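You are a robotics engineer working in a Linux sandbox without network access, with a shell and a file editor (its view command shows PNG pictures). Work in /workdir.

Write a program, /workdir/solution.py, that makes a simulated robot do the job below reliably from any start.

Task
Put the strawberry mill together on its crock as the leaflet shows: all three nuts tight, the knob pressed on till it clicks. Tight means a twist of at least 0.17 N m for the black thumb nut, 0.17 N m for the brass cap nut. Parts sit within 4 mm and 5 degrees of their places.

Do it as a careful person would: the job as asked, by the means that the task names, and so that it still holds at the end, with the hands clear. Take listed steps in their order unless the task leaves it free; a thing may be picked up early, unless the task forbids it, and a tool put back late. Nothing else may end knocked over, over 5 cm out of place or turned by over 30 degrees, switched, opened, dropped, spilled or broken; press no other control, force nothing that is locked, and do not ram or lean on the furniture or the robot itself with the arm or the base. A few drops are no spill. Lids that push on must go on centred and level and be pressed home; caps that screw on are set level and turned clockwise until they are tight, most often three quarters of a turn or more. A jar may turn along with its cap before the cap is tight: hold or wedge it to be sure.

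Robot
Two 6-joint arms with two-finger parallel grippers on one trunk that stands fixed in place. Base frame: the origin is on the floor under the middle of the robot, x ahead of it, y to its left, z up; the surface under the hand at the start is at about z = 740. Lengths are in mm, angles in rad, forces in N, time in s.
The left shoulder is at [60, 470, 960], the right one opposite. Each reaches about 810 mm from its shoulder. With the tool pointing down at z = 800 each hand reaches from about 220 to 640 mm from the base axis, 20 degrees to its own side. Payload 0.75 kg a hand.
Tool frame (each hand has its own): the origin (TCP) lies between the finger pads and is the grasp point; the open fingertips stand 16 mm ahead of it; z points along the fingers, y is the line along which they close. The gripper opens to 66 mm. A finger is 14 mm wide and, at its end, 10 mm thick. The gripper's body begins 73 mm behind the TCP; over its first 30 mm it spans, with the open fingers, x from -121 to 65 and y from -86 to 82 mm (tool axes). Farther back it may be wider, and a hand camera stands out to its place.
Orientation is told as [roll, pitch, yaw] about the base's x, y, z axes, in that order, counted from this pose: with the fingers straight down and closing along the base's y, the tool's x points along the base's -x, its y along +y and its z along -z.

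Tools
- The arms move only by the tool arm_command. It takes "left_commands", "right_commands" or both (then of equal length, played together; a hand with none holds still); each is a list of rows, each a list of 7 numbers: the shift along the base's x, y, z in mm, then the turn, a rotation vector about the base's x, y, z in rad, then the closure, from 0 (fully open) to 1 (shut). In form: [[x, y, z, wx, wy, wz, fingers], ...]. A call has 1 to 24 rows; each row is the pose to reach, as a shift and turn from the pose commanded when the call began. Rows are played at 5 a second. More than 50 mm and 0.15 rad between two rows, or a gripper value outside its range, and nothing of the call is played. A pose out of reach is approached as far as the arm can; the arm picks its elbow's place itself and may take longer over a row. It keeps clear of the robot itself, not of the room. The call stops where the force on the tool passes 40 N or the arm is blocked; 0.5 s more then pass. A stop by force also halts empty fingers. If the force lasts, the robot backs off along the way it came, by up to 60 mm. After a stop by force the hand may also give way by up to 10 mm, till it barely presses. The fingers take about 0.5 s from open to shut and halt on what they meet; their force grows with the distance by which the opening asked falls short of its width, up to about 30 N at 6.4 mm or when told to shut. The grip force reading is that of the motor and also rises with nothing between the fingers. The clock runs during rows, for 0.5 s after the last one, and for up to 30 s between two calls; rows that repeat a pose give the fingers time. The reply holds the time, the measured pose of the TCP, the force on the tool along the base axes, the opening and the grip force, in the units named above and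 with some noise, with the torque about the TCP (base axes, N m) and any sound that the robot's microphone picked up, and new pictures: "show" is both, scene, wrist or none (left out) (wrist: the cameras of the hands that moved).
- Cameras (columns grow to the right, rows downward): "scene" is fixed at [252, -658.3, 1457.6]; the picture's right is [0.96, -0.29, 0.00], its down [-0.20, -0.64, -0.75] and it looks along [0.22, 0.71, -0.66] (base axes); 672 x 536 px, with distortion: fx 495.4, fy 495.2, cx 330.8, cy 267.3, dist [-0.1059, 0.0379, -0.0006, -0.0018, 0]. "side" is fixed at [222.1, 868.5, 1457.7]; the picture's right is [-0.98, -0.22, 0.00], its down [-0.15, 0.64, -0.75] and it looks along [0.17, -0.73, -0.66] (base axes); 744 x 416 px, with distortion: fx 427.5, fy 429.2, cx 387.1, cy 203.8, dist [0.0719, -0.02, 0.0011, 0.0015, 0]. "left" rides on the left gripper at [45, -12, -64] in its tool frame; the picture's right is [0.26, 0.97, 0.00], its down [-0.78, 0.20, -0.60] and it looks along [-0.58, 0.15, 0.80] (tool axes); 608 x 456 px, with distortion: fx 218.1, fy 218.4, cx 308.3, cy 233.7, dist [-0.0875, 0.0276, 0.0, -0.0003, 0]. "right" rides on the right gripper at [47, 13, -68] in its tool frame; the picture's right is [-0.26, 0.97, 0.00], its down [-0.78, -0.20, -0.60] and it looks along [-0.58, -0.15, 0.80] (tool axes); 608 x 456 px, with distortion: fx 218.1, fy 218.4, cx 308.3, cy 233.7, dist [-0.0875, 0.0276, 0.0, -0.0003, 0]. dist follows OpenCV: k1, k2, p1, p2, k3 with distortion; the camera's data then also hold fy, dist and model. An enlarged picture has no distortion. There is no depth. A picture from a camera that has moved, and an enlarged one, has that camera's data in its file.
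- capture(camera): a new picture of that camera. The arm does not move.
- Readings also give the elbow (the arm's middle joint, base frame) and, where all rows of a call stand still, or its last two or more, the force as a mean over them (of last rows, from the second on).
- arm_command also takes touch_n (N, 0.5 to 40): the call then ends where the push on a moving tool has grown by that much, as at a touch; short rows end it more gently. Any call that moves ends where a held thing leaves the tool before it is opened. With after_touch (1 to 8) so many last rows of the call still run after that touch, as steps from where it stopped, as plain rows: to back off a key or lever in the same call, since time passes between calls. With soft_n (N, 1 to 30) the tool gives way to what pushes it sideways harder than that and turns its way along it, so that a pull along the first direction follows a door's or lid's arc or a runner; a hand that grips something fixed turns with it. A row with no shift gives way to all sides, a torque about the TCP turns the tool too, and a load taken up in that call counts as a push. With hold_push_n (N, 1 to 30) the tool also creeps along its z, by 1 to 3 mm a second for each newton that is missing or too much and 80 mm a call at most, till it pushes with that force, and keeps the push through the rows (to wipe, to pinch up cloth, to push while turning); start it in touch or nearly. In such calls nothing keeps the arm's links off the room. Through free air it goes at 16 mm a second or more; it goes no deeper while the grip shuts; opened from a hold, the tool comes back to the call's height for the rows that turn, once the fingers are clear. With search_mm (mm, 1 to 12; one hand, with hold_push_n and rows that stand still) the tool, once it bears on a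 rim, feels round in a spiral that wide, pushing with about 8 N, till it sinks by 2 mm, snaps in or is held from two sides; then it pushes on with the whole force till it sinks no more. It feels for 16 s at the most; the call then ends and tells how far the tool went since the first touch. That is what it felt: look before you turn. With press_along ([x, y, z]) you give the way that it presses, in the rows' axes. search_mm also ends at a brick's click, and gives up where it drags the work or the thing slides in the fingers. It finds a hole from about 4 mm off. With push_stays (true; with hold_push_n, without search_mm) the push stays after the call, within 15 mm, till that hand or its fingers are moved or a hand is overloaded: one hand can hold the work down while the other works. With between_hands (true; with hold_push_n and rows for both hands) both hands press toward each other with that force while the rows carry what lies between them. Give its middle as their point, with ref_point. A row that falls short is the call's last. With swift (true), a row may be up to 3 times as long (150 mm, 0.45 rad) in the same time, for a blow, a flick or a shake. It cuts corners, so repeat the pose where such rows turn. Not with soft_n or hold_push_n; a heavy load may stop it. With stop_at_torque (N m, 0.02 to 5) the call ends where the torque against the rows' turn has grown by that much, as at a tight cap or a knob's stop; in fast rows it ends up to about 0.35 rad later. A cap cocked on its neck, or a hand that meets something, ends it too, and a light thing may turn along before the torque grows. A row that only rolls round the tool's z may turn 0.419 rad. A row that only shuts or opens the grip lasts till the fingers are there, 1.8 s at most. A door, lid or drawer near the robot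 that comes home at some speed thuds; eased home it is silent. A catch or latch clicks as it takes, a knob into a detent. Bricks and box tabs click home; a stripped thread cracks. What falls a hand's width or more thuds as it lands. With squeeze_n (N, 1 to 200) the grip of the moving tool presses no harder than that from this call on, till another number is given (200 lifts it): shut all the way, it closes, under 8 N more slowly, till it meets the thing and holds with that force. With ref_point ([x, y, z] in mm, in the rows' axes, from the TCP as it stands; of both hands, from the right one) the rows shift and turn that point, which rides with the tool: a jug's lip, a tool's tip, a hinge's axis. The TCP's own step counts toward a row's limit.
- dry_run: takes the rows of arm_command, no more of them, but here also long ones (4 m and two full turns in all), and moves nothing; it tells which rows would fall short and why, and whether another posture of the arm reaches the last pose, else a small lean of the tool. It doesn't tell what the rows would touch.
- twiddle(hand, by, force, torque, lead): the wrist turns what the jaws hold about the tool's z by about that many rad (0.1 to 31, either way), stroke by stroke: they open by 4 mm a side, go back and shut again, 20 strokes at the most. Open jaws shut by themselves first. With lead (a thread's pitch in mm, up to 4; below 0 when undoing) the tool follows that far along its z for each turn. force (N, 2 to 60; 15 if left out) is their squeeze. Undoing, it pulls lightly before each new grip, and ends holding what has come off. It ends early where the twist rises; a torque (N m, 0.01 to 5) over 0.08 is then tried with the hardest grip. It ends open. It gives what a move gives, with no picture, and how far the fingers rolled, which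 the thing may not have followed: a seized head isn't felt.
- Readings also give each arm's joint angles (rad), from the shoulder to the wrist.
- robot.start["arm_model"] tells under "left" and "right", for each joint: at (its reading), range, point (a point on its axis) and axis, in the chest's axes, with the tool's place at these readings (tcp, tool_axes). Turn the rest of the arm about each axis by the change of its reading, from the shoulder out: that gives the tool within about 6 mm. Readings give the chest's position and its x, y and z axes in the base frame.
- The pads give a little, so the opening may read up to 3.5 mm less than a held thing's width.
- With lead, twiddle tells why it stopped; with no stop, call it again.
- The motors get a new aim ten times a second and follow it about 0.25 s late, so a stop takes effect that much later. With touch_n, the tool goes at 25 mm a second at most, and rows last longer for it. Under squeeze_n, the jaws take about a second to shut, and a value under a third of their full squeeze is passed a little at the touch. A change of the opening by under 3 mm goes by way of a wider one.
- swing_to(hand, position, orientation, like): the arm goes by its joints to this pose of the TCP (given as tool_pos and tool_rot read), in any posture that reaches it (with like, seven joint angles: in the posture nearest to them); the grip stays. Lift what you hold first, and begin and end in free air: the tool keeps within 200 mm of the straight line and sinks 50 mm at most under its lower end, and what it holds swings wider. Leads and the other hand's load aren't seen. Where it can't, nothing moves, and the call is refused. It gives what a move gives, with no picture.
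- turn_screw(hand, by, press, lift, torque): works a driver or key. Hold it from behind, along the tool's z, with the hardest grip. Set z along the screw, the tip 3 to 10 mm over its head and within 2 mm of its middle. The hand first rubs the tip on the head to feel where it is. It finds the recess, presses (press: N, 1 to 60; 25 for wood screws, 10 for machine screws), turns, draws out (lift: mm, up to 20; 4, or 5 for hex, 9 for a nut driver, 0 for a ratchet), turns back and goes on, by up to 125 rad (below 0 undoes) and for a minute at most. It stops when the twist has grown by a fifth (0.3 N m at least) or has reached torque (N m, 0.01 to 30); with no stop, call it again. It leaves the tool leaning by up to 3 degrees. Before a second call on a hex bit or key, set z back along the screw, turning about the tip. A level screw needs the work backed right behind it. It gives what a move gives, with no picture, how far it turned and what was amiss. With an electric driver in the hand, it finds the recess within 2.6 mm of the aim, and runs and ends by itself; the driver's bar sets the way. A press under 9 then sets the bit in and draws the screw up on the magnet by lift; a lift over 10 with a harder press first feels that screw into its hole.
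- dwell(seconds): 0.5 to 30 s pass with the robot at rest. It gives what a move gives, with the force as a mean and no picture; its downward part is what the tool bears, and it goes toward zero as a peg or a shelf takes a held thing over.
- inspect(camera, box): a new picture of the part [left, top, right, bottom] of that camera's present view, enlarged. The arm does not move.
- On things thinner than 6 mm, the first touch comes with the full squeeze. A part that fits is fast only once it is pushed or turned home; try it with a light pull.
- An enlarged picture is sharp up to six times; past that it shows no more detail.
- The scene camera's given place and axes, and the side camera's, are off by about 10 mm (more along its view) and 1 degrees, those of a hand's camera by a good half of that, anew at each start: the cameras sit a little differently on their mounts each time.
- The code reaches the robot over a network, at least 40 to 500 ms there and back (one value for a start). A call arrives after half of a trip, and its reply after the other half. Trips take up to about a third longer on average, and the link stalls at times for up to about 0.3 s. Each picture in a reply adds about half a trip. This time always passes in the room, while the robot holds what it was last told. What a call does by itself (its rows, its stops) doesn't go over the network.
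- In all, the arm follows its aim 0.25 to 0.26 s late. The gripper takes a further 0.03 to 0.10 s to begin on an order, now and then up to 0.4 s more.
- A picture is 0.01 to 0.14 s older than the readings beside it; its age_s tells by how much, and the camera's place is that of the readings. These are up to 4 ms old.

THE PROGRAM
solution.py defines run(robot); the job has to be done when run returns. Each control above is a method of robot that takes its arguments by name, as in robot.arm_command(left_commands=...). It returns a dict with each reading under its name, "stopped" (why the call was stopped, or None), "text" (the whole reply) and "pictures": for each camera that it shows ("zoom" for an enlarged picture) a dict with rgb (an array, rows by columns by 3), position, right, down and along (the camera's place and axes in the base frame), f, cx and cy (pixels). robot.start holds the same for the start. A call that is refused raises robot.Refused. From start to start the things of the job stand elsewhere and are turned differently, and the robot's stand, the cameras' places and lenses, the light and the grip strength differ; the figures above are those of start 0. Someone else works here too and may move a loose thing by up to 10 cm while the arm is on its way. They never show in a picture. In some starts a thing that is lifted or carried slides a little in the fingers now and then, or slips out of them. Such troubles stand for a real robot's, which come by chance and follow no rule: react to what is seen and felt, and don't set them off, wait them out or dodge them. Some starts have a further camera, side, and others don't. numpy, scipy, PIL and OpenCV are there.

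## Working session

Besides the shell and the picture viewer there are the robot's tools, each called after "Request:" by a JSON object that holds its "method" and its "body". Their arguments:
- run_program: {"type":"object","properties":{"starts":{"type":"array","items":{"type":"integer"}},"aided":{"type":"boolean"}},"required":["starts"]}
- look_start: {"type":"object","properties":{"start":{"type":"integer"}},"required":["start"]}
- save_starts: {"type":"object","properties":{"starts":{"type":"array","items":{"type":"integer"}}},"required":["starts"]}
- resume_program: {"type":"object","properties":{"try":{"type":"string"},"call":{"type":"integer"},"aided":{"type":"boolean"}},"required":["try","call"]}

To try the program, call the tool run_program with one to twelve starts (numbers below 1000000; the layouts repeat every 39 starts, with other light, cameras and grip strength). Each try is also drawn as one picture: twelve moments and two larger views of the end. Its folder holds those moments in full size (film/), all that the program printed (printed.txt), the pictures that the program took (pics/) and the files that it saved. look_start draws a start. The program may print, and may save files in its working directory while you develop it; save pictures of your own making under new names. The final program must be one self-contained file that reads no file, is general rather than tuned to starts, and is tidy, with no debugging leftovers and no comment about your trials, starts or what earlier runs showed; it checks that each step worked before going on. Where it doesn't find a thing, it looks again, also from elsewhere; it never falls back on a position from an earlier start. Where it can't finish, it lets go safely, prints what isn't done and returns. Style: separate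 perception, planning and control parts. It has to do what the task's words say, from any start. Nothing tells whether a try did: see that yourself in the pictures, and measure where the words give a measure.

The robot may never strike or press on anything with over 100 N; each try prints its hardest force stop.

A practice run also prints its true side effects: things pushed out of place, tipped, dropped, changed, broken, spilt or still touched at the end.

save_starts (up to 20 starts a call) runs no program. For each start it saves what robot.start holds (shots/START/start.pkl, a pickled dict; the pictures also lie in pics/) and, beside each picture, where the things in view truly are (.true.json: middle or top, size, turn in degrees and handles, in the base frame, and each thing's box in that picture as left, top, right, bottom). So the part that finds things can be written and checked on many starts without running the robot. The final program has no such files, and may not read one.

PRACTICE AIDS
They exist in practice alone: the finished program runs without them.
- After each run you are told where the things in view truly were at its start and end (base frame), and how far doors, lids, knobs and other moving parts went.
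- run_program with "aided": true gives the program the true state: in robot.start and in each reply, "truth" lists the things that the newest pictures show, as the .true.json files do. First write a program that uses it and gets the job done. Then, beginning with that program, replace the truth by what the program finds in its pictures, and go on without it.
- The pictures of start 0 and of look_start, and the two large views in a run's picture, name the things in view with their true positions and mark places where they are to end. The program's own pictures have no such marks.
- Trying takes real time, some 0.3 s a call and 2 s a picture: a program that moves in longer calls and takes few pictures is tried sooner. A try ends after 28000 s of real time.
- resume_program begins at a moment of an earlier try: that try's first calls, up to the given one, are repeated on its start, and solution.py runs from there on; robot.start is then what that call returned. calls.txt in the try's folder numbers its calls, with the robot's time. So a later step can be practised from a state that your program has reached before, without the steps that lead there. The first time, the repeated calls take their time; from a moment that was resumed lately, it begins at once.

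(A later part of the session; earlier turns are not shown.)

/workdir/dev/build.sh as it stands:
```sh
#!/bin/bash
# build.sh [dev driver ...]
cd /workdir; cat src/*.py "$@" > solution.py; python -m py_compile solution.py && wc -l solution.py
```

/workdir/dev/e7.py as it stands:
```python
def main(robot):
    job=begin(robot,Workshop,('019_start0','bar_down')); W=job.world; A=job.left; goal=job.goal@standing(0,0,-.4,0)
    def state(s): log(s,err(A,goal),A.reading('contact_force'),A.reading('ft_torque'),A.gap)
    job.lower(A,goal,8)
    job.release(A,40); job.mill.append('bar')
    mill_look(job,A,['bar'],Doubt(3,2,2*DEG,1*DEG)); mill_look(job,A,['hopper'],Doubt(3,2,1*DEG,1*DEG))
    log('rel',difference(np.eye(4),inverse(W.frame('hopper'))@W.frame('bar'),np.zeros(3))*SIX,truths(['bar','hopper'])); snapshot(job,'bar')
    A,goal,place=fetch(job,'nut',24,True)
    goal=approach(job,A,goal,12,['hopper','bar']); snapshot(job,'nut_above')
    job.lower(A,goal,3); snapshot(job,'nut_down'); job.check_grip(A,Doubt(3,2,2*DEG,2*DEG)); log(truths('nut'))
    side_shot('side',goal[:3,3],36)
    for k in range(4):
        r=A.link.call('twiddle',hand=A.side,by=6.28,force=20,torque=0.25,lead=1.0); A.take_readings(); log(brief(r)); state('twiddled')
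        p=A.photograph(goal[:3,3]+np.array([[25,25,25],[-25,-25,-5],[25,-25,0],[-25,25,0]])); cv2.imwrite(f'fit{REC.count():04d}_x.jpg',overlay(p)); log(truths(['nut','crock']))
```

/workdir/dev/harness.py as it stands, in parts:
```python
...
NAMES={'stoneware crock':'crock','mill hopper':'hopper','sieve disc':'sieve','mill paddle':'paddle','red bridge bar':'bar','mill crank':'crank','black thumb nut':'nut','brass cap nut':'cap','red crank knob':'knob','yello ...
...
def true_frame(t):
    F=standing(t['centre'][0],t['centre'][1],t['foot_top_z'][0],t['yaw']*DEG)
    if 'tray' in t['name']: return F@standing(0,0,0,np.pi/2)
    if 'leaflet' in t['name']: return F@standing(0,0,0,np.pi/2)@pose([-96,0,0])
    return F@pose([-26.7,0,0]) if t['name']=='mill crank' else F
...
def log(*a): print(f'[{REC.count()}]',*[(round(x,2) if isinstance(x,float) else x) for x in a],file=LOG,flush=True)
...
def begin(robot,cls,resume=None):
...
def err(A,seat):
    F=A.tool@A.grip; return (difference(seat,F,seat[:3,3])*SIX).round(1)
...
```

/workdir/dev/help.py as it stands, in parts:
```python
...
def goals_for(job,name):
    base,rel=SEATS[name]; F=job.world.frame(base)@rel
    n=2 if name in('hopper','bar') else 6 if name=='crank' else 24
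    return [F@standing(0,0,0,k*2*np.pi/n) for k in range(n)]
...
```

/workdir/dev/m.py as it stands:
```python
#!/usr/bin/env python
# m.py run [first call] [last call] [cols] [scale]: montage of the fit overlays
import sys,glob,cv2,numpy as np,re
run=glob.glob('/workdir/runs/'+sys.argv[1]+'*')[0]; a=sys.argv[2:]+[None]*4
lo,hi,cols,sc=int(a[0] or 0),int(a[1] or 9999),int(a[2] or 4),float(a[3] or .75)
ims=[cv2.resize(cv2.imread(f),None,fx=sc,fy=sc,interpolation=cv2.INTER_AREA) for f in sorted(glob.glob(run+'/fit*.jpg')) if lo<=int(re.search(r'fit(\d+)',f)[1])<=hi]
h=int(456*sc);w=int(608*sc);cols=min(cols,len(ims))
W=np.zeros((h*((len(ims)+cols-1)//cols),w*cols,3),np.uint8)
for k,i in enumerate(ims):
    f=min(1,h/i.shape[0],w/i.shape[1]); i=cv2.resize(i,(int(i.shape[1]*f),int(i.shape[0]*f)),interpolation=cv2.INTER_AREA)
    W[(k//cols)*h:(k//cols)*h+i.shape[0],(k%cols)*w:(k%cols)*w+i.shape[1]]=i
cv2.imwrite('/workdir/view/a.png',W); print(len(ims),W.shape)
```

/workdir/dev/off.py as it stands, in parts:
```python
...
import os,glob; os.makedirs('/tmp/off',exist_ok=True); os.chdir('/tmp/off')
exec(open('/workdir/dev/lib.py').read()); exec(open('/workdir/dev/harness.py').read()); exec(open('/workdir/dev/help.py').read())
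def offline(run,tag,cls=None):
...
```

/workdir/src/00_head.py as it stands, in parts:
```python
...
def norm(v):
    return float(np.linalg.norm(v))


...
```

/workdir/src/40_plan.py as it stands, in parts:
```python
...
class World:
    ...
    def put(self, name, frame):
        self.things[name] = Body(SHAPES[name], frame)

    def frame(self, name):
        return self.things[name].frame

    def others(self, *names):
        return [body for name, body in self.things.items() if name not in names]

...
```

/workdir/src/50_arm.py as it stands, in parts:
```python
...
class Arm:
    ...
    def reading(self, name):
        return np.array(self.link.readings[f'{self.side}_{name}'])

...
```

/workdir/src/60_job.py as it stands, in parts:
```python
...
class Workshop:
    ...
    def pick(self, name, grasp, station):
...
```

Request:
{"method": "resume_program", "body": {"try": "019_start0", "call": 251, "aided": true}}

```text
start 0: the program ran to its end; ended at 450 s after 13 calls; force stops 0; side effects: none; picture: runs/021_start0/film.png
truly, at the start (base frame, mm): stoneware crock middle [507.0, 45.0, 795.0], turned 165.0 degrees; mill hopper middle [552.0, 467.0, 775.0], turned -95.0 degrees; sieve disc middle [369.0, 451.0, 754.0], turned 96.0 degrees; mill paddle middle [322.0, 53.0, 773.0], turned -3.0 degrees; red bridge bar middle [434.0, -213.0, 759.0], turned -1.0 degrees; mill crank middle [425.0, -318.0, 757.0], turned -93.0 degrees; black thumb nut middle [344.0, -103.0, 747.0], turned -62.0 degrees; black thumb nut middle [404.0, -167.0, 751.0], turned 153.0 degrees; brass cap nut middle [337.0, -21.0, 748.0], turned 6.0 degrees; red crank knob middle [462.0, -93.0, 757.0], turned -96.0 degrees; yellow hopper tray middle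 [459.0, 405.0, 749.0], turned -84.0 degrees; yellow crank tray middle [433.0, -263.0, 748.0], turned -91.0 degrees
truly, at the end (base frame, mm): stoneware crock middle [442.0, 155.0, 795.0], turned 146.0 degrees; mill hopper middle [439.0, 155.0, 831.0], turned 146.0 degrees; sieve disc middle [438.0, 156.0, 813.0], turned 70.0 degrees; mill paddle middle [438.0, 156.0, 839.0], turned 20.0 degrees; red bridge bar middle [438.0, 156.0, 852.0], turned 146.0 degrees; mill crank middle [425.0, -318.0, 757.0], turned -93.0 degrees; black thumb nut middle [432.0, -113.0, 747.0], turned -65.0 degrees; black thumb nut middle [404.0, -167.0, 751.0], turned 153.0 degrees; brass cap nut middle [337.0, -21.0, 748.0], turned 6.0 degrees; red crank knob middle [462.0, -93.0, 757.0], turned -96.0 degrees; yellow crank tray middle [433.0, -263.0, 748.0], turned -91.0 degrees; yellow hopper tray middle [459.0, 405.0, 749.0], turned -84.0 degrees; mill leaflet middle [779.0, 7.0, 873.0], turned -91.0 degrees
Traceback (most recent call last):
  File "solution.py", line 1693, in run
    try: main(robot)
         ~~~~^^^^^^^
  File "solution.py", line 1740, in main
    A,goal,place=fetch(job,'nut',24,True)
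                 ~~~~~^^^^^^^^^^^^^^^^^^^
  File "solution.py", line 1716, in fetch
    job.pick(name,g,pick)
    ~~~~~~~~^^^^^^^^^^^^^
  File "solution.py", line 1550, in pick
    raise Setback(f'the {name} is not where it was')
<run_path>.Setback: the nut is not where it was
```

```bash
cd /workdir; cut -c1-400 runs/021*/log.txt; python dev/m.py 021 0 999 6 .55
```

```text
[252] down False [ 0.2 -0.3  5.1 -0.2  0.2  0. ] [ 1.6 -1.5  2.2]
[253] down True [ 0.9  0.6  2.  -0.   0.  -0.1] [ 3.  -0.8  2.4]
[254] down False [ 0.5  0.3  0.7 -0.  -0.   0. ] [-4.5  5.8  1.7]
[255] down True [ 0.6 -0.2  0.  -0.1 -0.1  0. ] [-0.8  0.5  8.3]
[259] locate bar 0.7 400 [-1.2  0.3  2.   1.1  1.  -0.2] 0.32
[260] locate hopper 0.66 386 [-0.3 -0.3  0.5  0.1  0.1 -0.3] 0.12
[260] rel [ 0.57 -0.15 50.18 -0.01 -0.97  0.19] [('hopper', [439.0, 155.0, 831.0], 146.0, 0, [800.0, 863.0]), ('bar', [438.0, 156.0, 852.0], 146.0, 0, [849.0, 855.0])]
[260] checkpoint bar
[260] plan nut False right 0.08 0.0 47 47 1.2 [290.   0. 740.] -30.0
[264] locate nut 0.0 275 [ -4.2 -12.4   1.8  -0.    0.1   0. ] 0.13
[264] Traceback (most recent call last):
  File "solution.py", line 1693, in run
    try: main(robot)
         ~~~~^^^^^^^
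  File "solution.py", line 1740, in main
    A,goal,place=fetch(job,'nut',24,True)
                 ~~~~~^^^^^^^^^^^^^^^^^^^
  File "solution.py", line 1716, in fetch
    job.pick(name,g,pick)
    ~~~~~~~~^^^^^^^^^^^^^
  File "solution.py", line 1550, in pick
    raise Setback(f'the {name} is not where it was')
<run_path>.Setback: the nut is not where it was

3 (250, 1002, 3)
```

View /workdir/view/a.png

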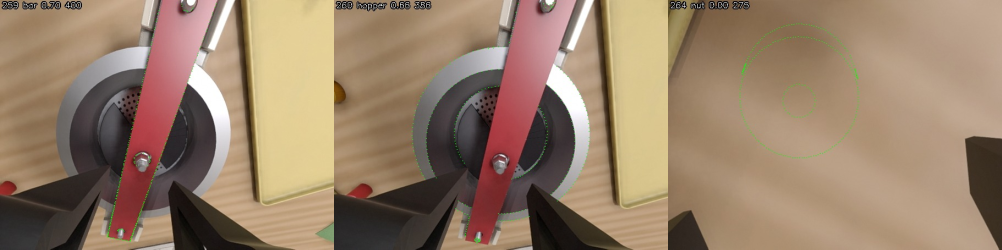

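```bash
cd /workdir; python - <<'E'
p='dev/help.py'; s=open(p).read()
s=s.replace("        job.pick(name,g,pick)\n","""        try: job.pick(name,g,pick)
        except Setback as e:
            if 'where it was' not in str(e): raise
            REC.capture(camera='scene'); c=[true_frame(t) for t in REC.truth if NAMES.get(t['name'])==name.split()[-1] and 'size' in t]
            c=[F for F in c if all(norm(F[:3,3]-b.frame[:3,3])>15 for b in W.others(name))]; log('refind',[F[:3,3] for F in c]); W.put(name,c[0]); continue
""")
open(p,'w').write(s)
p='dev/e7.py'; s=open(p).read()
a=s.index("    job=begin"); b=s.index("    A,goal,place=fetch")
s=s[:a]+"""    job=begin(robot,Workshop,('021_start0','bar')); W=job.world; W.put('bar',goals_for(job,'bar')[0])
    def state(s): log(s,err(A,goal),A.reading('contact_force'),A.reading('ft_torque'),A.gap)
"""+s[b:]
open(p,'w').write(s)
E
dev/build.sh dev/harness.py dev/help.py dev/e7.py
```

```text
1746 solution.py
```

Request:
{"method": "resume_program", "body": {"try": "021_start0", "call": 260, "aided": true}}

```text
start 0: the program ran to its end; ended at 736 s after 68 calls; force stops 0; side effects: bm crock is still touched; bm bridge is still touched; bm nut0 is still touched; picture: runs/022_start0/film.png
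truly, at the start (base frame, mm): stoneware crock middle [507.0, 45.0, 795.0], turned 165.0 degrees; mill hopper middle [552.0, 467.0, 775.0], turned -95.0 degrees; sieve disc middle [369.0, 451.0, 754.0], turned 96.0 degrees; mill paddle middle [322.0, 53.0, 773.0], turned -3.0 degrees; red bridge bar middle [434.0, -213.0, 759.0], turned -1.0 degrees; mill crank middle [425.0, -318.0, 757.0], turned -93.0 degrees; black thumb nut middle [344.0, -103.0, 747.0], turned -62.0 degrees; black thumb nut middle [404.0, -167.0, 751.0], turned 153.0 degrees; brass cap nut middle [337.0, -21.0, 748.0], turned 6.0 degrees; red crank knob middle [462.0, -93.0, 757.0], turned -96.0 degrees; yellow hopper tray middle [459.0, 405.0, 749.0], turned -84.0 degrees; yellow crank tray middle [433.0, -263.0, 748.0], turned -91.0 degrees
truly, at the end (base frame, mm): stoneware crock middle [438.0, 157.0, 795.0], turned 145.0 degrees; mill hopper middle [437.0, 157.0, 832.0], turned 145.0 degrees; sieve disc middle [438.0, 157.0, 813.0], turned 69.0 degrees; mill paddle middle [438.0, 156.0, 840.0], turned 18.0 degrees; red bridge bar middle [437.0, 156.0, 852.0], turned 145.0 degrees; mill crank middle [425.0, -318.0, 757.0], turned -93.0 degrees; black thumb nut middle [366.0, 206.0, 867.0], turned 160.0 degrees; black thumb nut middle [404.0, -167.0, 751.0], turned 153.0 degrees; brass cap nut middle [337.0, -21.0, 748.0], turned 6.0 degrees; red crank knob middle [462.0, -93.0, 757.0], turned -96.0 degrees; yellow hopper tray middle [459.0, 405.0, 749.0], turned -84.0 degrees; yellow crank tray middle [433.0, -263.0, 748.0], turned -91.0 degrees; mill leaflet middle [779.0, 7.0, 873.0], turned -91.0 degrees
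```

```bash
cd /workdir; cut -c1-400 runs/022*/log.txt; python dev/m.py 022 0 999 6 .55
```

```text
[260] plan nut False right 0.08 0.0 47 47 2.18 [290.   0. 740.] -30.0
[264] locate nut 0.0 296 [11.1 -7.4  2.6  0.   0.  -0. ] 0.18
[265] refind [array([ 432., -113.,  740.])]
[265] plan nut False right 0.07 0.0 47 47 1.43 [290.   0. 740.] -60.0
[268] locate nut 0.76 272 [-3.5 -1.4 -0.5 -0.3 -0.1 -0. ] 0.18
[270] at 14 [ 0.7  0.5 -1.1  0.5 -0.1 -0.1]
[271] locate nut 0.77 273 [-0.3 -0.2 -0.2 -0.2  0.2 -0. ] 0.14
[273] at 0 [-0.3  0.5  0.4  0.2 -0.3  0. ]
[274] shut 22.6 25 [-0.1 -0.2  0.1  0.   0.   0. ]
[276] locate nut 0.67 278 [ 0.8 -0.   0.1 -0.2 -2.1  0. ] 0.15
[276] grip 22.6 [-1.26 -0.43 18.85] [ -0.14  -2.87 119.85]
[279] locate nut 0.69 274 [-0.6 -1.5 -1.1 -0.4  0.8  0. ] 0.2
[279] grip 22.6 [-0.96 -0.33 18.77] [  0.15  -2.12 119.87]
[281] down False [-0.3  0.3 -0.9  0.1  0.2 -0.1] [ 0.3 -1.   4.4]
[282] down False [-0.1  0.6 -0.9  0.  -0.   0.1] [ -5.6 -11.7  10.6]
[283] down True [ 0.1  0.7 -1.  -0.1 -0.2  0.2] [-2.7 -4.3  9.5]
[286] [('nut', [293.0, 0.0, 747.0], -55.0, 0, [740.0, 754.0]), ('nut', [404.0, -167.0, 751.0], 153.0, 0, [744.0, 758.0])] [290.09   0.7  739.01]
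[286] plan nut True left 0.07 0.0 47 47 0.32 [364.39 201.1  853.77] -49.17
[291] locate nut 0.68 296 [ 0.6 -5.6 -0.7  0.2  0.1  0. ] 0.13
[292] at 14 [ 0.8  0.1  0.2  0.2 -0.1  0. ]
[293] locate nut 0.65 288 [-0.   0.2  0.2  0.1 -0.1 -0. ] 0.07
[296] at 0 [ 0.4 -0.6  0.6 -0.2 -0.2 -0.1]
[297] shut 23.6 25 [-0.8 -0.5  0.1 -0.1  0.3  0.1]
[299] locate nut 0.61 289 [-0.4 -0.5  0.7  0.2  0.1  0. ] 0.17
[299] grip 23.6 [-0.99  0.47 18.16] [-0.36 -0.17  0.22]
[302] locate nut 0.55 288 [ 0.   0.2 -0.3 -0.1  0.2  0. ] 0.19
[302] grip 23.6 [-0.97  0.45 18.26] [-0.16 -0.08  0.19]
[303] locate crock+hopper+sieve+paddle+bar 0.4 184 [-0.1 -0.5  0.4 -0.   0.3 -0.1] 0.42
[305] [ 0.2 -0.7 14.8 -0.1  0.3  0. ]
[306] locate nut 0.55 289 [-0.3  0.2 -0.  -0.2 -0.1  0. ] 0.15
[306] grip 23.6 [-1.07  0.45 18.28] [-0.17 -0.3   0.2 ]
[307] locate hopper+bar 0.59 229 [-1.   1.2  1.3  0.4  0.2  0.2] 0.4
[314] [ 0.1 -0.4 13.2 -0.6  0.2  0. ]
[314] checkpoint nut_above
[315] down False [ 0.2  1.5  8.3  0.3 -0.  -0. ] [ 1.5 -0.2  3.2]
[316] down False [-0.3  1.1  5.   0.2 -0.2 -0.1] [ 1.1 -0.7  8. ]
[317] down False [ 0.1  0.8  4.8 -0.2 -0.2 -0.2] [ 0.   0.  13.1]
[318] down True [ 0.3  0.4  4.8 -0.2 -0.2 -0.2] [-4.9  5.2  5.1]
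[318] checkpoint nut_down
[319] locate nut 0.62 289 [-0.1  0.3  0.3  0.2  0.1 -0. ] 0.07
[319] grip 23.6 [-0.88  0.43 18.09] [-0.26 -0.09  0.21]
[319] [('nut', [366.0, 206.0, 870.0], -44.0, 0, [863.0, 877.0]), ('nut', [404.0, -167.0, 751.0], 153.0, 0, [744.0, 758.0])]
[321] ['fingers rolled: 4.835', 'strokes: 7']
[321] twiddled [   1.6   -3.2    3.8   -0.7    1.1 -114.3] [-0.2  0.9  0.6] [ 0.02 -0.04  0.1 ] 57.4
[322] [('crock', [439.0, 156.0, 795.0], 147.0, 0, [740.0, 851.0]), ('nut', [366.0, 202.0, 867.0], 30.0, 0, [860.0, 874.0]), ('nut', [404.0, -167.0, 751.0], 153.0, 0, [744.0, 758.0])]
[323] STOPPED twiddle the arm has no room for the strokes
[323] ['fingers rolled: 0.576', 'strokes: 4', 'stopped: the arm has no room for the strokes']
[323] twiddled [  -0.5   -1.2    4.1   -1.5    3.1 -169.7] [ 3.4 -1.1  2.7] [-0.01  0.25  0.11] 23.7
[324] [('crock', [438.0, 156.0, 795.0], 147.0, 0, [740.0, 851.0]), ('nut', [369.0, 202.0, 867.0], -2.0, 0, [860.0, 874.0]), ('nut', [404.0, -167.0, 751.0], 153.0, 0, [744.0, 758.0])]
[325] STOPPED twiddle the arm has no room for the strokes
[325] ['fingers rolled: 3.77', 'strokes: 5', 'stopped: the arm has no room for the strokes']
[325] twiddled [   1.    -0.7    5.2   -0.8    3.8 -170.8] [ 2.6 -0.2  1.8] [-0.16  0.22 -0.1 ] 22.8
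[326] [('crock', [438.0, 157.0, 795.0], 146.0, 0, [740.0, 851.0]), ('nut', [366.0, 206.0, 867.0], 161.0, 0, [860.0, 874.0]), ('nut', [404.0, -167.0, 751.0], 153.0, 0, [744.0, 758.0])]
[327] STOPPED twiddle the grip shut on nothing
[327] ['fingers rolled: 0.017', 'strokes: 1', 'stopped: the grip shut on nothing']
[327] twiddled [ 3.5 -6.3 -7.6  1.8 -0.7 13.5] [ 0.6 -1.7  4.9] [0.05 0.06 0.11] 32.8
[328] [('crock', [438.0, 157.0, 795.0], 145.0, 0, [740.0, 851.0]), ('nut', [366.0, 206.0, 867.0], 160.0, 0, [860.0, 874.0]), ('nut', [404.0, -167.0, 751.0], 153.0, 0, [744.0, 758.0])]
18 (750, 2004, 3)
```

View /workdir/view/a.png

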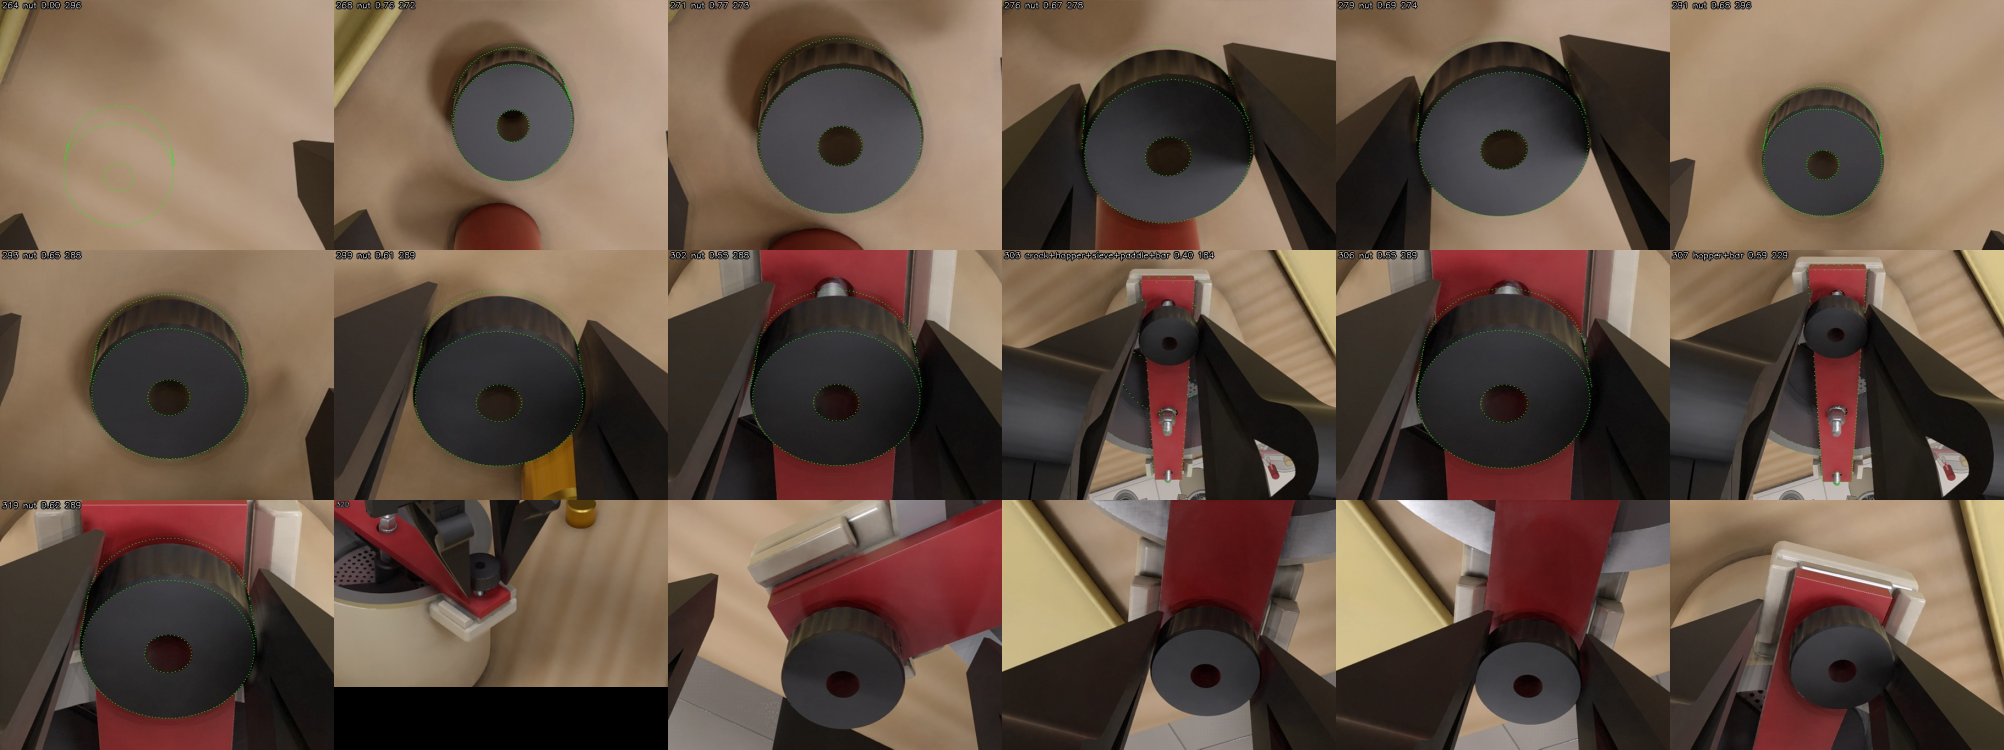

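```bash
cd /workdir; ls; ls src dev; wc -l src/*.py dev/*.py
```

```text
__pycache__
dev
pics
runs
shots
solution.py
src
start0
view
dev:
build.sh
c1.py
c2.py
cal.pkl
cal0.pkl
cal10.pkl
e1.py
e2.py
e3.py
e4.py
e5.py
e6.py
e7.py
f1.py
f2.py
f3.py
f4.py
f5.py
f6.py
fr1.py
fr2.py
fr3.py
fr4.py
fr5.py
fr6.py
fr7.py
fr8.py
g1.py
g2.py
g3.py
g4.py
geo.py
h1.py
harness.py
help.py
hop.pkl
l2.py
l3.py
lay.py
lib.py
m.py
mont.py
off.py
ortho.py
plan.py
q.py
q2.py
rec.py
showlog.py
t1.py
t2.py
t3.py
t4.py
truth.py
v.sh
x1.py
x2.py
x3_full.py
x4.py
xlib.py

src:
00_head.py
10_shape.py
15_parts.py
20_fit.py
30_kinematics.py
32_calibrate.py
40_plan.py
50_arm.py
60_job.py
   118 src/00_head.py
   184 src/10_shape.py
   163 src/15_parts.py
   335 src/20_fit.py
   113 src/30_kinematics.py
    91 src/32_calibrate.py
   290 src/40_plan.py
   196 src/50_arm.py
   117 src/60_job.py
    19 dev/c1.py
    34 dev/c2.py
    57 dev/e1.py
    17 dev/e2.py
    18 dev/e3.py
    55 dev/e4.py
    23 dev/e5.py
    14 dev/e6.py
    10 dev/e7.py
    11 dev/f1.py
    27 dev/f2.py
    14 dev/f3.py
    44 dev/f4.py
    55 dev/f5.py
    43 dev/f6.py
    13 dev/fr1.py
    23 dev/fr2.py
    14 dev/fr3.py
    13 dev/fr4.py
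     7 dev/fr5.py
    18 dev/fr6.py
    15 dev/fr7.py
     7 dev/fr8.py
    20 dev/g1.py
    31 dev/g2.py
    50 dev/g3.py
    20 dev/g4.py
    69 dev/geo.py
    13 dev/h1.py
    88 dev/harness.py
    41 dev/help.py
     9 dev/l2.py
     8 dev/l3.py
    10 dev/lay.py
    53 dev/lib.py
    12 dev/m.py
    17 dev/mont.py
     7 dev/off.py
    27 dev/ortho.py
    21 dev/plan.py
     7 dev/q.py
    11 dev/q2.py
    19 dev/rec.py
     8 dev/showlog.py
    22 dev/t1.py
     5 dev/t2.py
    21 dev/t3.py
     7 dev/t4.py
     8 dev/truth.py
    39 dev/x1.py
    40 dev/x2.py
   147 dev/x3_full.py
    33 dev/x4.py
    56 dev/xlib.py
  3077 total
```

```bash
cd /workdir; cat src/00_head.py src/10_shape.py src/15_parts.py
```

```text
"""Assemble the strawberry mill on its crock.

The file has five parts: geometry, the parts' shapes, perception, control and
planning, followed by the job itself.  Lengths are in mm, angles in rad.  A pose
is a 4 x 4 matrix; a part's frame has its origin in the middle of its underside
and z up.
"""
import copy
import itertools

import cv2
import numpy as np
from scipy import ndimage
from scipy.spatial import ConvexHull, cKDTree
from scipy.spatial.transform import Rotation

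# =============================================================================
# Geometry
# =============================================================================

DEG = np.pi / 180
UP = np.array([0.0, 0.0, 1.0])
FINGERS_DOWN = np.diag([-1.0, 1.0, -1.0])


def unit(v):
    v = np.asarray(v, float)
    return v / np.maximum(np.linalg.norm(v, axis=-1, keepdims=True), 1e-9)


def norm(v):
    return float(np.linalg.norm(v))


def wrap(angle, period=2 * np.pi):
    return (angle + period / 2) % period - period / 2


def turn(vector):
    """Rotation matrix of a rotation vector."""
    return cv2.Rodrigues(np.asarray(vector, float))[0]


def turn_of(matrix):
    """Rotation vector of a rotation matrix."""
    return Rotation.from_matrix(matrix[:3, :3]).as_rotvec()


def about_z(angle):
    return turn([0, 0, angle])


def turn_between(a, b):
    """The smallest rotation that takes direction a to direction b."""
    a, b = unit(a), unit(b)
    axis = np.cross(a, b)
    return turn(unit(axis) * np.arctan2(norm(axis), a @ b))


def pose(position=(0, 0, 0), rotation=None):
    result = np.eye(4)
    result[:3, 3] = position
    if rotation is not None:
        result[:3, :3] = rotation
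    return result


def standing(x, y, z, yaw=0.0):
    return pose((x, y, z), about_z(yaw))


def inverse(frame):
    return pose(-frame[:3, :3].T @ frame[:3, 3], frame[:3, :3].T)


def carry(frame, points):
    """Points given in a frame, expressed in that frame's parent."""
    return np.asarray(points, float) @ frame[:3, :3].T + frame[:3, 3]


def shifted(frame, by):
    return pose(frame[:3, 3] + by, frame[:3, :3])


def turned_about(frame, point, rotation):
    return pose(point + rotation @ (frame[:3, 3] - point), rotation @ frame[:3, :3])


def move_about(centre, vector):
    """The move made of a shift and a turn about centre."""
    rotation = turn(vector[3:])
    return pose(centre + vector[:3] - rotation @ centre, rotation)


def difference(frame, goal, centre):
    """The shift and the turn about centre that take a frame to its goal."""
    move = goal @ inverse(frame)
    return np.r_[carry(move, centre) - centre, turn_of(move)]


def yaw_of(frame):
    return float(np.arctan2(frame[1, 0], frame[0, 0]))


def tilt_of(frame):
    return float(np.arccos(np.clip(frame[2, 2], -1, 1)))


def heading(angle):
    return np.array([np.cos(angle), np.sin(angle), 0.0])


def bearing(vector):
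    return float(np.arctan2(vector[1], vector[0]))


def skew(v):
    return np.array([[0, -v[2], v[1]], [v[2], 0, -v[0]], [-v[1], v[0], 0]])


# =============================================================================
# The parts' shapes
# =============================================================================

# A cue tells how the colour changes from a face across its edge, as a direction
# in (brightness, red over blue, red over green).  Its negative suits a hole.
CUES = np.array([(0, 0, 0), (0, 1, 0), (0, 0, -1), (0, -1, 0), (1, 0, 0), (-1, 0, 0)], float)
PLAIN, COOL, RED, WARM, DARK, BRIGHT = range(6)
SKIN = 0.3


def cue_vectors(cues):
    cues = np.asarray(cues).astype(int)
    return CUES[np.abs(cues)] * np.sign(cues)[..., None]


class Shape:
    """A rigid body as the cameras see it: edges, round walls and solid matter.

    An edge sample is a row of point, tangent, weight and cue; outlines run anticlockwise.
    """

    def __init__(self, spacing, period=0.0):
        self.spacing = spacing
        self.period = period    # the turn after which it looks the same; 0 if it is round
        self.edges = np.zeros((0, 8))
        self.walls = []
        self.solids = []
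        self._grid = self._surface = None

    @property
    def middle(self):
        return np.r_[np.mean([self.edges[:, 0].min(), self.edges[:, 0].max()]).round(), 0, self.edges[:, 2].mean()]

    def _line(self, a, b, weight, cue, least=1):
        count = max(least, round(norm(b - a) / self.spacing))
        along = (np.arange(count)[:, None] + 0.5) / count
        return np.c_[a + along * (b - a), np.tile([*unit(b - a), weight, cue], (count, 1))]

    def ring(self, radius, z, cue=PLAIN, weight=1.0, at=(0, 0), skip=None):
        """A level circular edge; skip(x, y) marks stretches where there is none."""
        count = max(20, int(2 * np.pi * round(radius) / self.spacing))
        a = (np.arange(count) + 0.5) * 2 * np.pi / count
        x, y, one = at[0] + radius * np.cos(a), at[1] + radius * np.sin(a), np.ones(count)
        rows = np.c_[x, y, z * one, -np.sin(a), np.cos(a), 0 * one, weight * one, cue * one]
        self.edges = np.vstack([self.edges, rows if skip is None else rows[~skip(x, y)]])

    def path(self, corners, cue=PLAIN, weight=1.0):
        """Straight edges through the given corners."""
        corners = np.asarray(corners, float)
        self.edges = np.vstack([self.edges] + [self._line(a, b, weight, cue) for a, b in zip(corners, corners[1:])])

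    def outline(self, corners, z, cue=PLAIN, weight=1.0, closed=True):
        self.path([(x, y, z) for x, y in list(corners) + list(corners[:closed])], cue, weight)

    def wall(self, r0, z0, r1, z1, cue=PLAIN, weight=1.0, at=(0, 0)):
        """A round wall, whose outline depends on the viewpoint."""
        self.walls.append((np.array(at, float), r0, z0, r1, z1, weight, cue))

    def lathe(self, profile, at=(0, 0)):
        """Solid matter: a polygon of (radius, z) turned about an upright axis."""
        profile = np.array(profile, float)
        reach = profile[:, 0].max()
        low = (at[0] - reach, at[1] - reach, profile[:, 1].min())
        high = (at[0] + reach, at[1] + reach, profile[:, 1].max())
        mirrored = np.where(profile[:, :1] == 0, profile - (2, 0), profile)
        self.solids.append((low, high, lambda x, y, z: within(mirrored, np.hypot(x - at[0], y - at[1]), z)))

    def rod(self, radius, z0, z1, at=(0, 0)):
        self.lathe([(0, z0), (radius, z0), (radius, z1), (0, z1)], at)

    def prism(self, corners, z0, z1, holes=()):
        """Solid matter: a polygon raised from z0 to z1, less round holes (x, y, radius)."""
        corners = np.array(corners, float)

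        def inside(x, y, z):
            solid = within(corners, x, y) & (z > z0 + SKIN) & (z < z1 - SKIN)
            for hx, hy, radius in holes:
                solid &= np.hypot(x - hx, y - hy) > radius + SKIN
            return solid
        self.solids.append(((*corners.min(0), z0), (*corners.max(0), z1), inside))

    def hull(self, corners):
        """Solid matter: the convex hull of some corners."""
        corners = np.array(corners, float)
        faces = ConvexHull(corners).equations

        def inside(x, y, z):
            return np.all([a * x + b * y + c * z + d < -SKIN for a, b, c, d in faces], axis=0)
        self.solids.append((corners.min(0), corners.max(0), inside))

    def pin(self, radius, z0, z1, chamfer, weight=1.0, at=(0, 0)):
        """An upright round pin with a chamfered end."""
        self.wall(radius, z0, radius, z1 - chamfer, PLAIN, weight, at)
        self.ring(radius, z1 - chamfer, PLAIN, weight * 0.6, at)
        self.ring(radius - chamfer, z1, PLAIN, weight * 0.6, at)
        self.rod(radius, z0, z1 - chamfer / 2, at)

    def edges_from(self, eye):
        """All edge samples, with the outlines of round walls as seen from eye."""
        rows = [self.edges]
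        for at, r0, z0, r1, z1, weight, cue in self.walls:
            away = eye[:2] - at
            cosine = (r0 + (r1 - r0) * (eye[2] - z0) / (z1 - z0)) / max(norm(away), 1e-6)
            for side in (1, -1) if abs(cosine) < 0.9 else ():
                out = heading(bearing(away) + side * np.arccos(cosine))
                rows.append(self._line((*at, z0) + r0 * out, (*at, z1) + r1 * out, weight, cue * side, 3))
        return np.vstack(rows)

    def grid(self):
        """The solid matter as (lowest corner, cell size, boolean cells)."""
        if self._grid is None:
            low = np.min([s[0] for s in self.solids], axis=0) - 2
            high = np.max([s[1] for s in self.solids], axis=0) + 2
            cell = 0.5 if np.prod(high - low) < 6e5 else 1.0 if np.prod(high - low) < 5e6 else 4.0
            low, high = low - cell, high + cell
            axes = [np.arange(a, b, cell) + cell / 2 for a, b in zip(low, high)]
            cells = np.zeros([len(a) for a in axes], bool)
            for a, b, inside in self.solids:
                span = [slice(*np.searchsorted(axis, (u, v))) for axis, u, v in zip(axes, a, b)]
                cells[tuple(span)] |= inside(*np.meshgrid(*[x[s] for x, s in zip(axes, span)], indexing='ij'))
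            self._grid = low, cell, cells
        return self._grid

    def surface(self):
        """A search tree of points that cover the surface."""
        if self._surface is None:
            low, cell, cells = self.grid()
            index = np.argwhere(cells & ~ndimage.binary_erosion(cells))
            self._surface = cKDTree(low + cell * (index[np.unique(index // 2 @ (1e8, 1e4, 1), return_index=True)[1]] + 0.5))
        return self._surface

    def cloud(self, spacing):
        points = self.surface().data
        return points[np.unique(np.floor(points / spacing) @ (1e8, 1e4, 1), return_index=True)[1]]

    def contains(self, points):
        low, cell, cells = self.grid()
        index = np.clip(((points - low) / cell).astype(int), 0, np.array(cells.shape) - 1)
        return cells[index[..., 0], index[..., 1], index[..., 2]]

    def hides(self, points, eye):
        """Which of the points this body hides from eye (all in its own frame)."""
        low, cell, cells = self.grid()
        high = low + cell * np.array(cells.shape)
        ray = unit(eye - points)
        ray[np.abs(ray) < 1e-6] = 1e-6
        a, b = (low - points) / ray, (high - points) / ray
        enter = np.maximum(np.minimum(a, b).max(1), 1.2)
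        leave = np.minimum(np.maximum(a, b).min(1), np.linalg.norm(eye - points, axis=1))
        crossing = np.flatnonzero(leave > enter)
        hidden = np.zeros(len(points), bool)
        if len(crossing):
            enter, leave = enter[crossing, None], leave[crossing, None]
            steps = enter + (leave - enter) * np.linspace(0, 1, int((leave - enter).max() / cell / 1.3) + 2)
            hidden[crossing] = self.contains(points[crossing, None] + steps[..., None] * ray[crossing, None]).any(1)
        return hidden


def within(polygon, x, y):
    """Which points lie inside a polygon by more than the skin's depth."""
    scale = 10
    low = polygon.min(0) - 1
    size = ((polygon.max(0) + 1 - low) * scale).astype(int)
    mask = np.zeros(size[::-1], np.uint8)
    cv2.fillPoly(mask, [np.round((polygon - low) * scale).astype(np.int32)], 1)
    deep = cv2.distanceTransform(mask, cv2.DIST_L2, 3) > SKIN * scale
    column = np.clip(((x - low[0]) * scale).astype(int), 0, size[0] - 1)
    row = np.clip(((y - low[1]) * scale).astype(int), 0, size[1] - 1)
    return deep[row, column]


def rectangle(x0, x1, y0, y1):
    return [(x0, y0), (x1, y0), (x1, y1), (x0, y1)]


def arc(radius, start, end, count, at=(0, 0)):
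    return [(at[0] + radius * np.cos(a), at[1] + radius * np.sin(a)) for a in np.linspace(start, end, count)]


def hexagon(across_flats, phase=0.0):
    return arc(across_flats / np.sqrt(3), phase, phase + 300 * DEG, 6)


def crock_shape():
    s = Shape(1.5, np.pi)
    s.ring(69, 105, COOL, skip=lambda x, y: abs(y) < 22)
    s.ring(62.8, 105, -BRIGHT)
    s.wall(69, 8, 69, 100, weight=0.5)
    s.lathe([(0, 0), (63, 0), (69, 6), (69, 105), (65.9, 106), (62.8, 105), (62.8, 6), (0, 6)])
    ridge = [(14.35, 106), (17.35, 110.6), (21.9, 110.5)]
    for k in (1, -1):
        s.path([(k * 101.9, -k * 19, 102.8), (k * 101.9, k * 19, 102.8)], COOL, 2)
        s.prism(rectangle(k * 64, k * 101.5, -20.6, 20.6), 94, 104.5)
        for j in (1, -1):
            for y, z in ridge:
                s.path([(k * 76.5, j * y, z), (k * 99.5, j * y, z)], weight=2)
            for x in (76, 99.9):
                s.path([(k * x, j * y, z) for y, z in ridge], weight=2)
            s.hull([(k * x, j * y, z) for x in (76, 99.9) for y, z in ridge + [(14.5, 104), (19, 104)]])
    return s


def hopper_shape():
    s = Shape(1.5, np.pi)
    s.ring(68, 49, COOL, skip=lambda x, y: abs(y) < 15)
    s.ring(57.7, 49, -COOL)
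    s.ring(46.65, 2.9, COOL)
    s.ring(36.8, 2.9, -COOL)
    s.ring(68, 45.2, weight=0.3, skip=lambda x, y: abs(y) < 15)
    s.lathe([(36.8, 0), (48.7, 0), (60.5, 45.2), (68, 45.2), (68, 49), (57.7, 49), (46.65, 2.9), (36.8, 2.9)])
    for k in (1, -1):
        s.outline([(k * 66.5, -k * 13.3), (k * 99.8, -k * 13.3), (k * 99.8, k * 13.3), (k * 66.5, k * 13.3)],
                  48.6, COOL, closed=False)
        s.prism(rectangle(k * 63, k * 99.8, -13.3, 13.3), 45.2, 48.6)
        s.pin(2.9, 48.6, 62.8, 0.9, at=(k * STUD_X, 0))
    return s


def sieve_shape():
    s = Shape(0.8)
    s.ring(44, 3, COOL)
    s.ring(44, 0, weight=0.3)
    s.rod(44, 0, 3)
    s.pin(5.5, 3, 21, 2.0)
    return s


def paddle_shape():
    s = Shape(0.7, np.pi)
    s.ring(10.3, 24)
    s.wall(10.3, 6, 10.3, 24, weight=0.5)
    s.rod(10.3, 0, 24)
    s.wall(6, 24, 6, 52)
    s.ring(6, 52, weight=0.5)
    s.rod(6, 0, 52)
    corners = hexagon(9.6, -30 * DEG)
    s.outline(corners, 60)
    s.prism(corners, 51, 60)
    for x, y in corners:
        s.path([(x, y, 52), (x, y, 60)])
    s.pin(2.85, 60, 67, 0.8)
    for start in (0, np.pi):
        rim = np.c_[arc(42, start, start + 120.5 * DEG, 13), np.linspace(3, 19, 13)]
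        hub = rim * (0.25, 0.25, 1)
        s.path([hub[0], *rim, hub[-1]], DARK)
        for k in range(0, 12, 2):
            patch = np.vstack([rim[k:k + 3], hub[k:k + 3]])
            s.hull(np.vstack([patch - (0, 0, 0.5), patch - (0, 0, 3)]))
    return s


def bar_shape():
    s = Shape(1.0, np.pi)
    corners = rectangle(-100, 100, -13, 13)
    holes = [(0, 0, 6.3), (STUD_X, 0, 3.5), (-STUD_X, 0, 3.5)]
    s.outline(corners, 6, RED)
    s.outline(corners, 0, RED, 0.5)
    for x, y, radius in holes:
        s.ring(radius, 6, -RED, at=(x, y))
    s.prism(corners, 0, 6, holes)
    return s


def nut_shape():
    s = Shape(0.5)
    s.ring(12.1, 14, COOL)
    s.ring(3.3, 14, DARK)
    s.wall(12.5, 3, 12.5, 13.5, DARK)
    s.ring(12.5, 3, DARK, 0.5)
    s.lathe([(0, 0), (8, 0), (8, 3), (12.5, 3), (12.5, 14), (0, 14)])
    return s


def drum_shape(radius, height, cue):
    """A plain upright cylinder with a chamfered top."""
    s = Shape(0.5)
    s.ring(radius - 1.2, height)
    s.ring(radius, height - 1.2, cue, 0.6)
    s.wall(radius, 0.5, radius, height - 1.2, cue)
    s.ring(radius, 0.5, cue, 0.5)
    s.lathe([(0, 0), (radius, 0), (radius, height - 1.2), (radius - 1.2, height), (0, height)])
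    return s


def crank_shape():
    """The origin lies in the hexagon hole, and x points to the pin."""
    s = Shape(0.6, 2 * np.pi)
    half = arc(7.9, 0, 88.6 * DEG, 5, (56.3, 1.1)) + arc(5.1, 88.6 * DEG, np.pi, 5, (-5.75, 5.4))
    corners = half + [(x, -y) for x, y in half[::-1]]
    s.outline(corners, 7.6, COOL)
    s.outline(corners, 0, weight=0.3)
    s.outline(hexagon(10.05, 30 * DEG), 7.6, -COOL)
    s.prism(corners, 0, 7.6, [(0, 0, 5.2)])
    s.pin(3.9, 7.6, 26, 1.4, at=(CRANK_ARM, 0))
    return s


def tray_shape(rests):
    """A tray, with x along its long side; rests holds the wooden pieces on it as (outline, height)."""
    s = Shape(3.0, 2 * np.pi)
    s.prism(rectangle(-160, 160, -120, 120), 0, 4)
    for k in (1, -1):
        s.prism(rectangle(k * 153, k * 160, -120, 120), 0, 17)
        s.prism(rectangle(-160, 160, k * 113, k * 120), 0, 17)
    for corners, height in rests:
        s.prism(corners, 0, height)
    return s


def leaflet_shape():
    """The board that leans back; the origin is the middle of its foot."""
    s = Shape(3.0, 2 * np.pi)
    s.hull([(x, y, z) for x, z in ((0, 0), (195, 0), (195, 268), (0, 6)) for y in (-215, 215)])
    return s


def finger_shape(side):
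    """One finger of the shut gripper, in the tool's frame; side is the sign of its y."""
    front, rear, outer = (8.35, 0, 16), (-1.55, 0, 16), (8.35, 1.6, 16)
    front_root, rear_root, outer_root = (18.3, 5.3, -35), (-22.4, 5.75, -45), (18.7, 23.9, -35)
    mirror = np.array([1, side, 1.0])
    s = Shape(0.8)
    s.path(np.array([front, rear]) * mirror, weight=3)
    for a, b, share in ((rear, rear_root, 0.7), (outer, outer_root, 0.6)):
        s.path(np.array([a, a + share * np.subtract(b, a)]) * mirror)
    s.hull(np.array([front, rear, outer, (-1.55, 1.6, 16), front_root, rear_root, outer_root, (-22.4, 26, -45),
                     (21, 7, -44), (21, 26, -44), (18, 7, -60), (18, 26, -60), (-22, 7, -60), (-22, 26, -60)]) * mirror)
    return s


STUD_X = 86.2
CRANK_ARM = 54.3
SHAPES = dict(crock=crock_shape(), hopper=hopper_shape(), sieve=sieve_shape(), paddle=paddle_shape(),
              bar=bar_shape(), nut=nut_shape(), crank=crank_shape(),
              cap=drum_shape(11.5, 17, WARM), knob=drum_shape(11, 34, RED))
SHAPES.update({'left tray': tray_shape([(rectangle(-90, -80, -65, -55), 20)]),
               'right tray': tray_shape([(rectangle(x - 5, x + 5, 0, 100), 16) for x in (-50, 50)]
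                                        + [(rectangle(x - 5, x + 5, -85, -35), 16) for x in (65, 95)]),
               'leaflet': leaflet_shape(), 'second nut': SHAPES['nut']})
FINGERS = {side: finger_shape(side) for side in (1, -1)}


def fingers_at(tool, gap):
    return [Body(shape, tool @ pose((0, side * gap / 2, 0))) for side, shape in FINGERS.items()]
```

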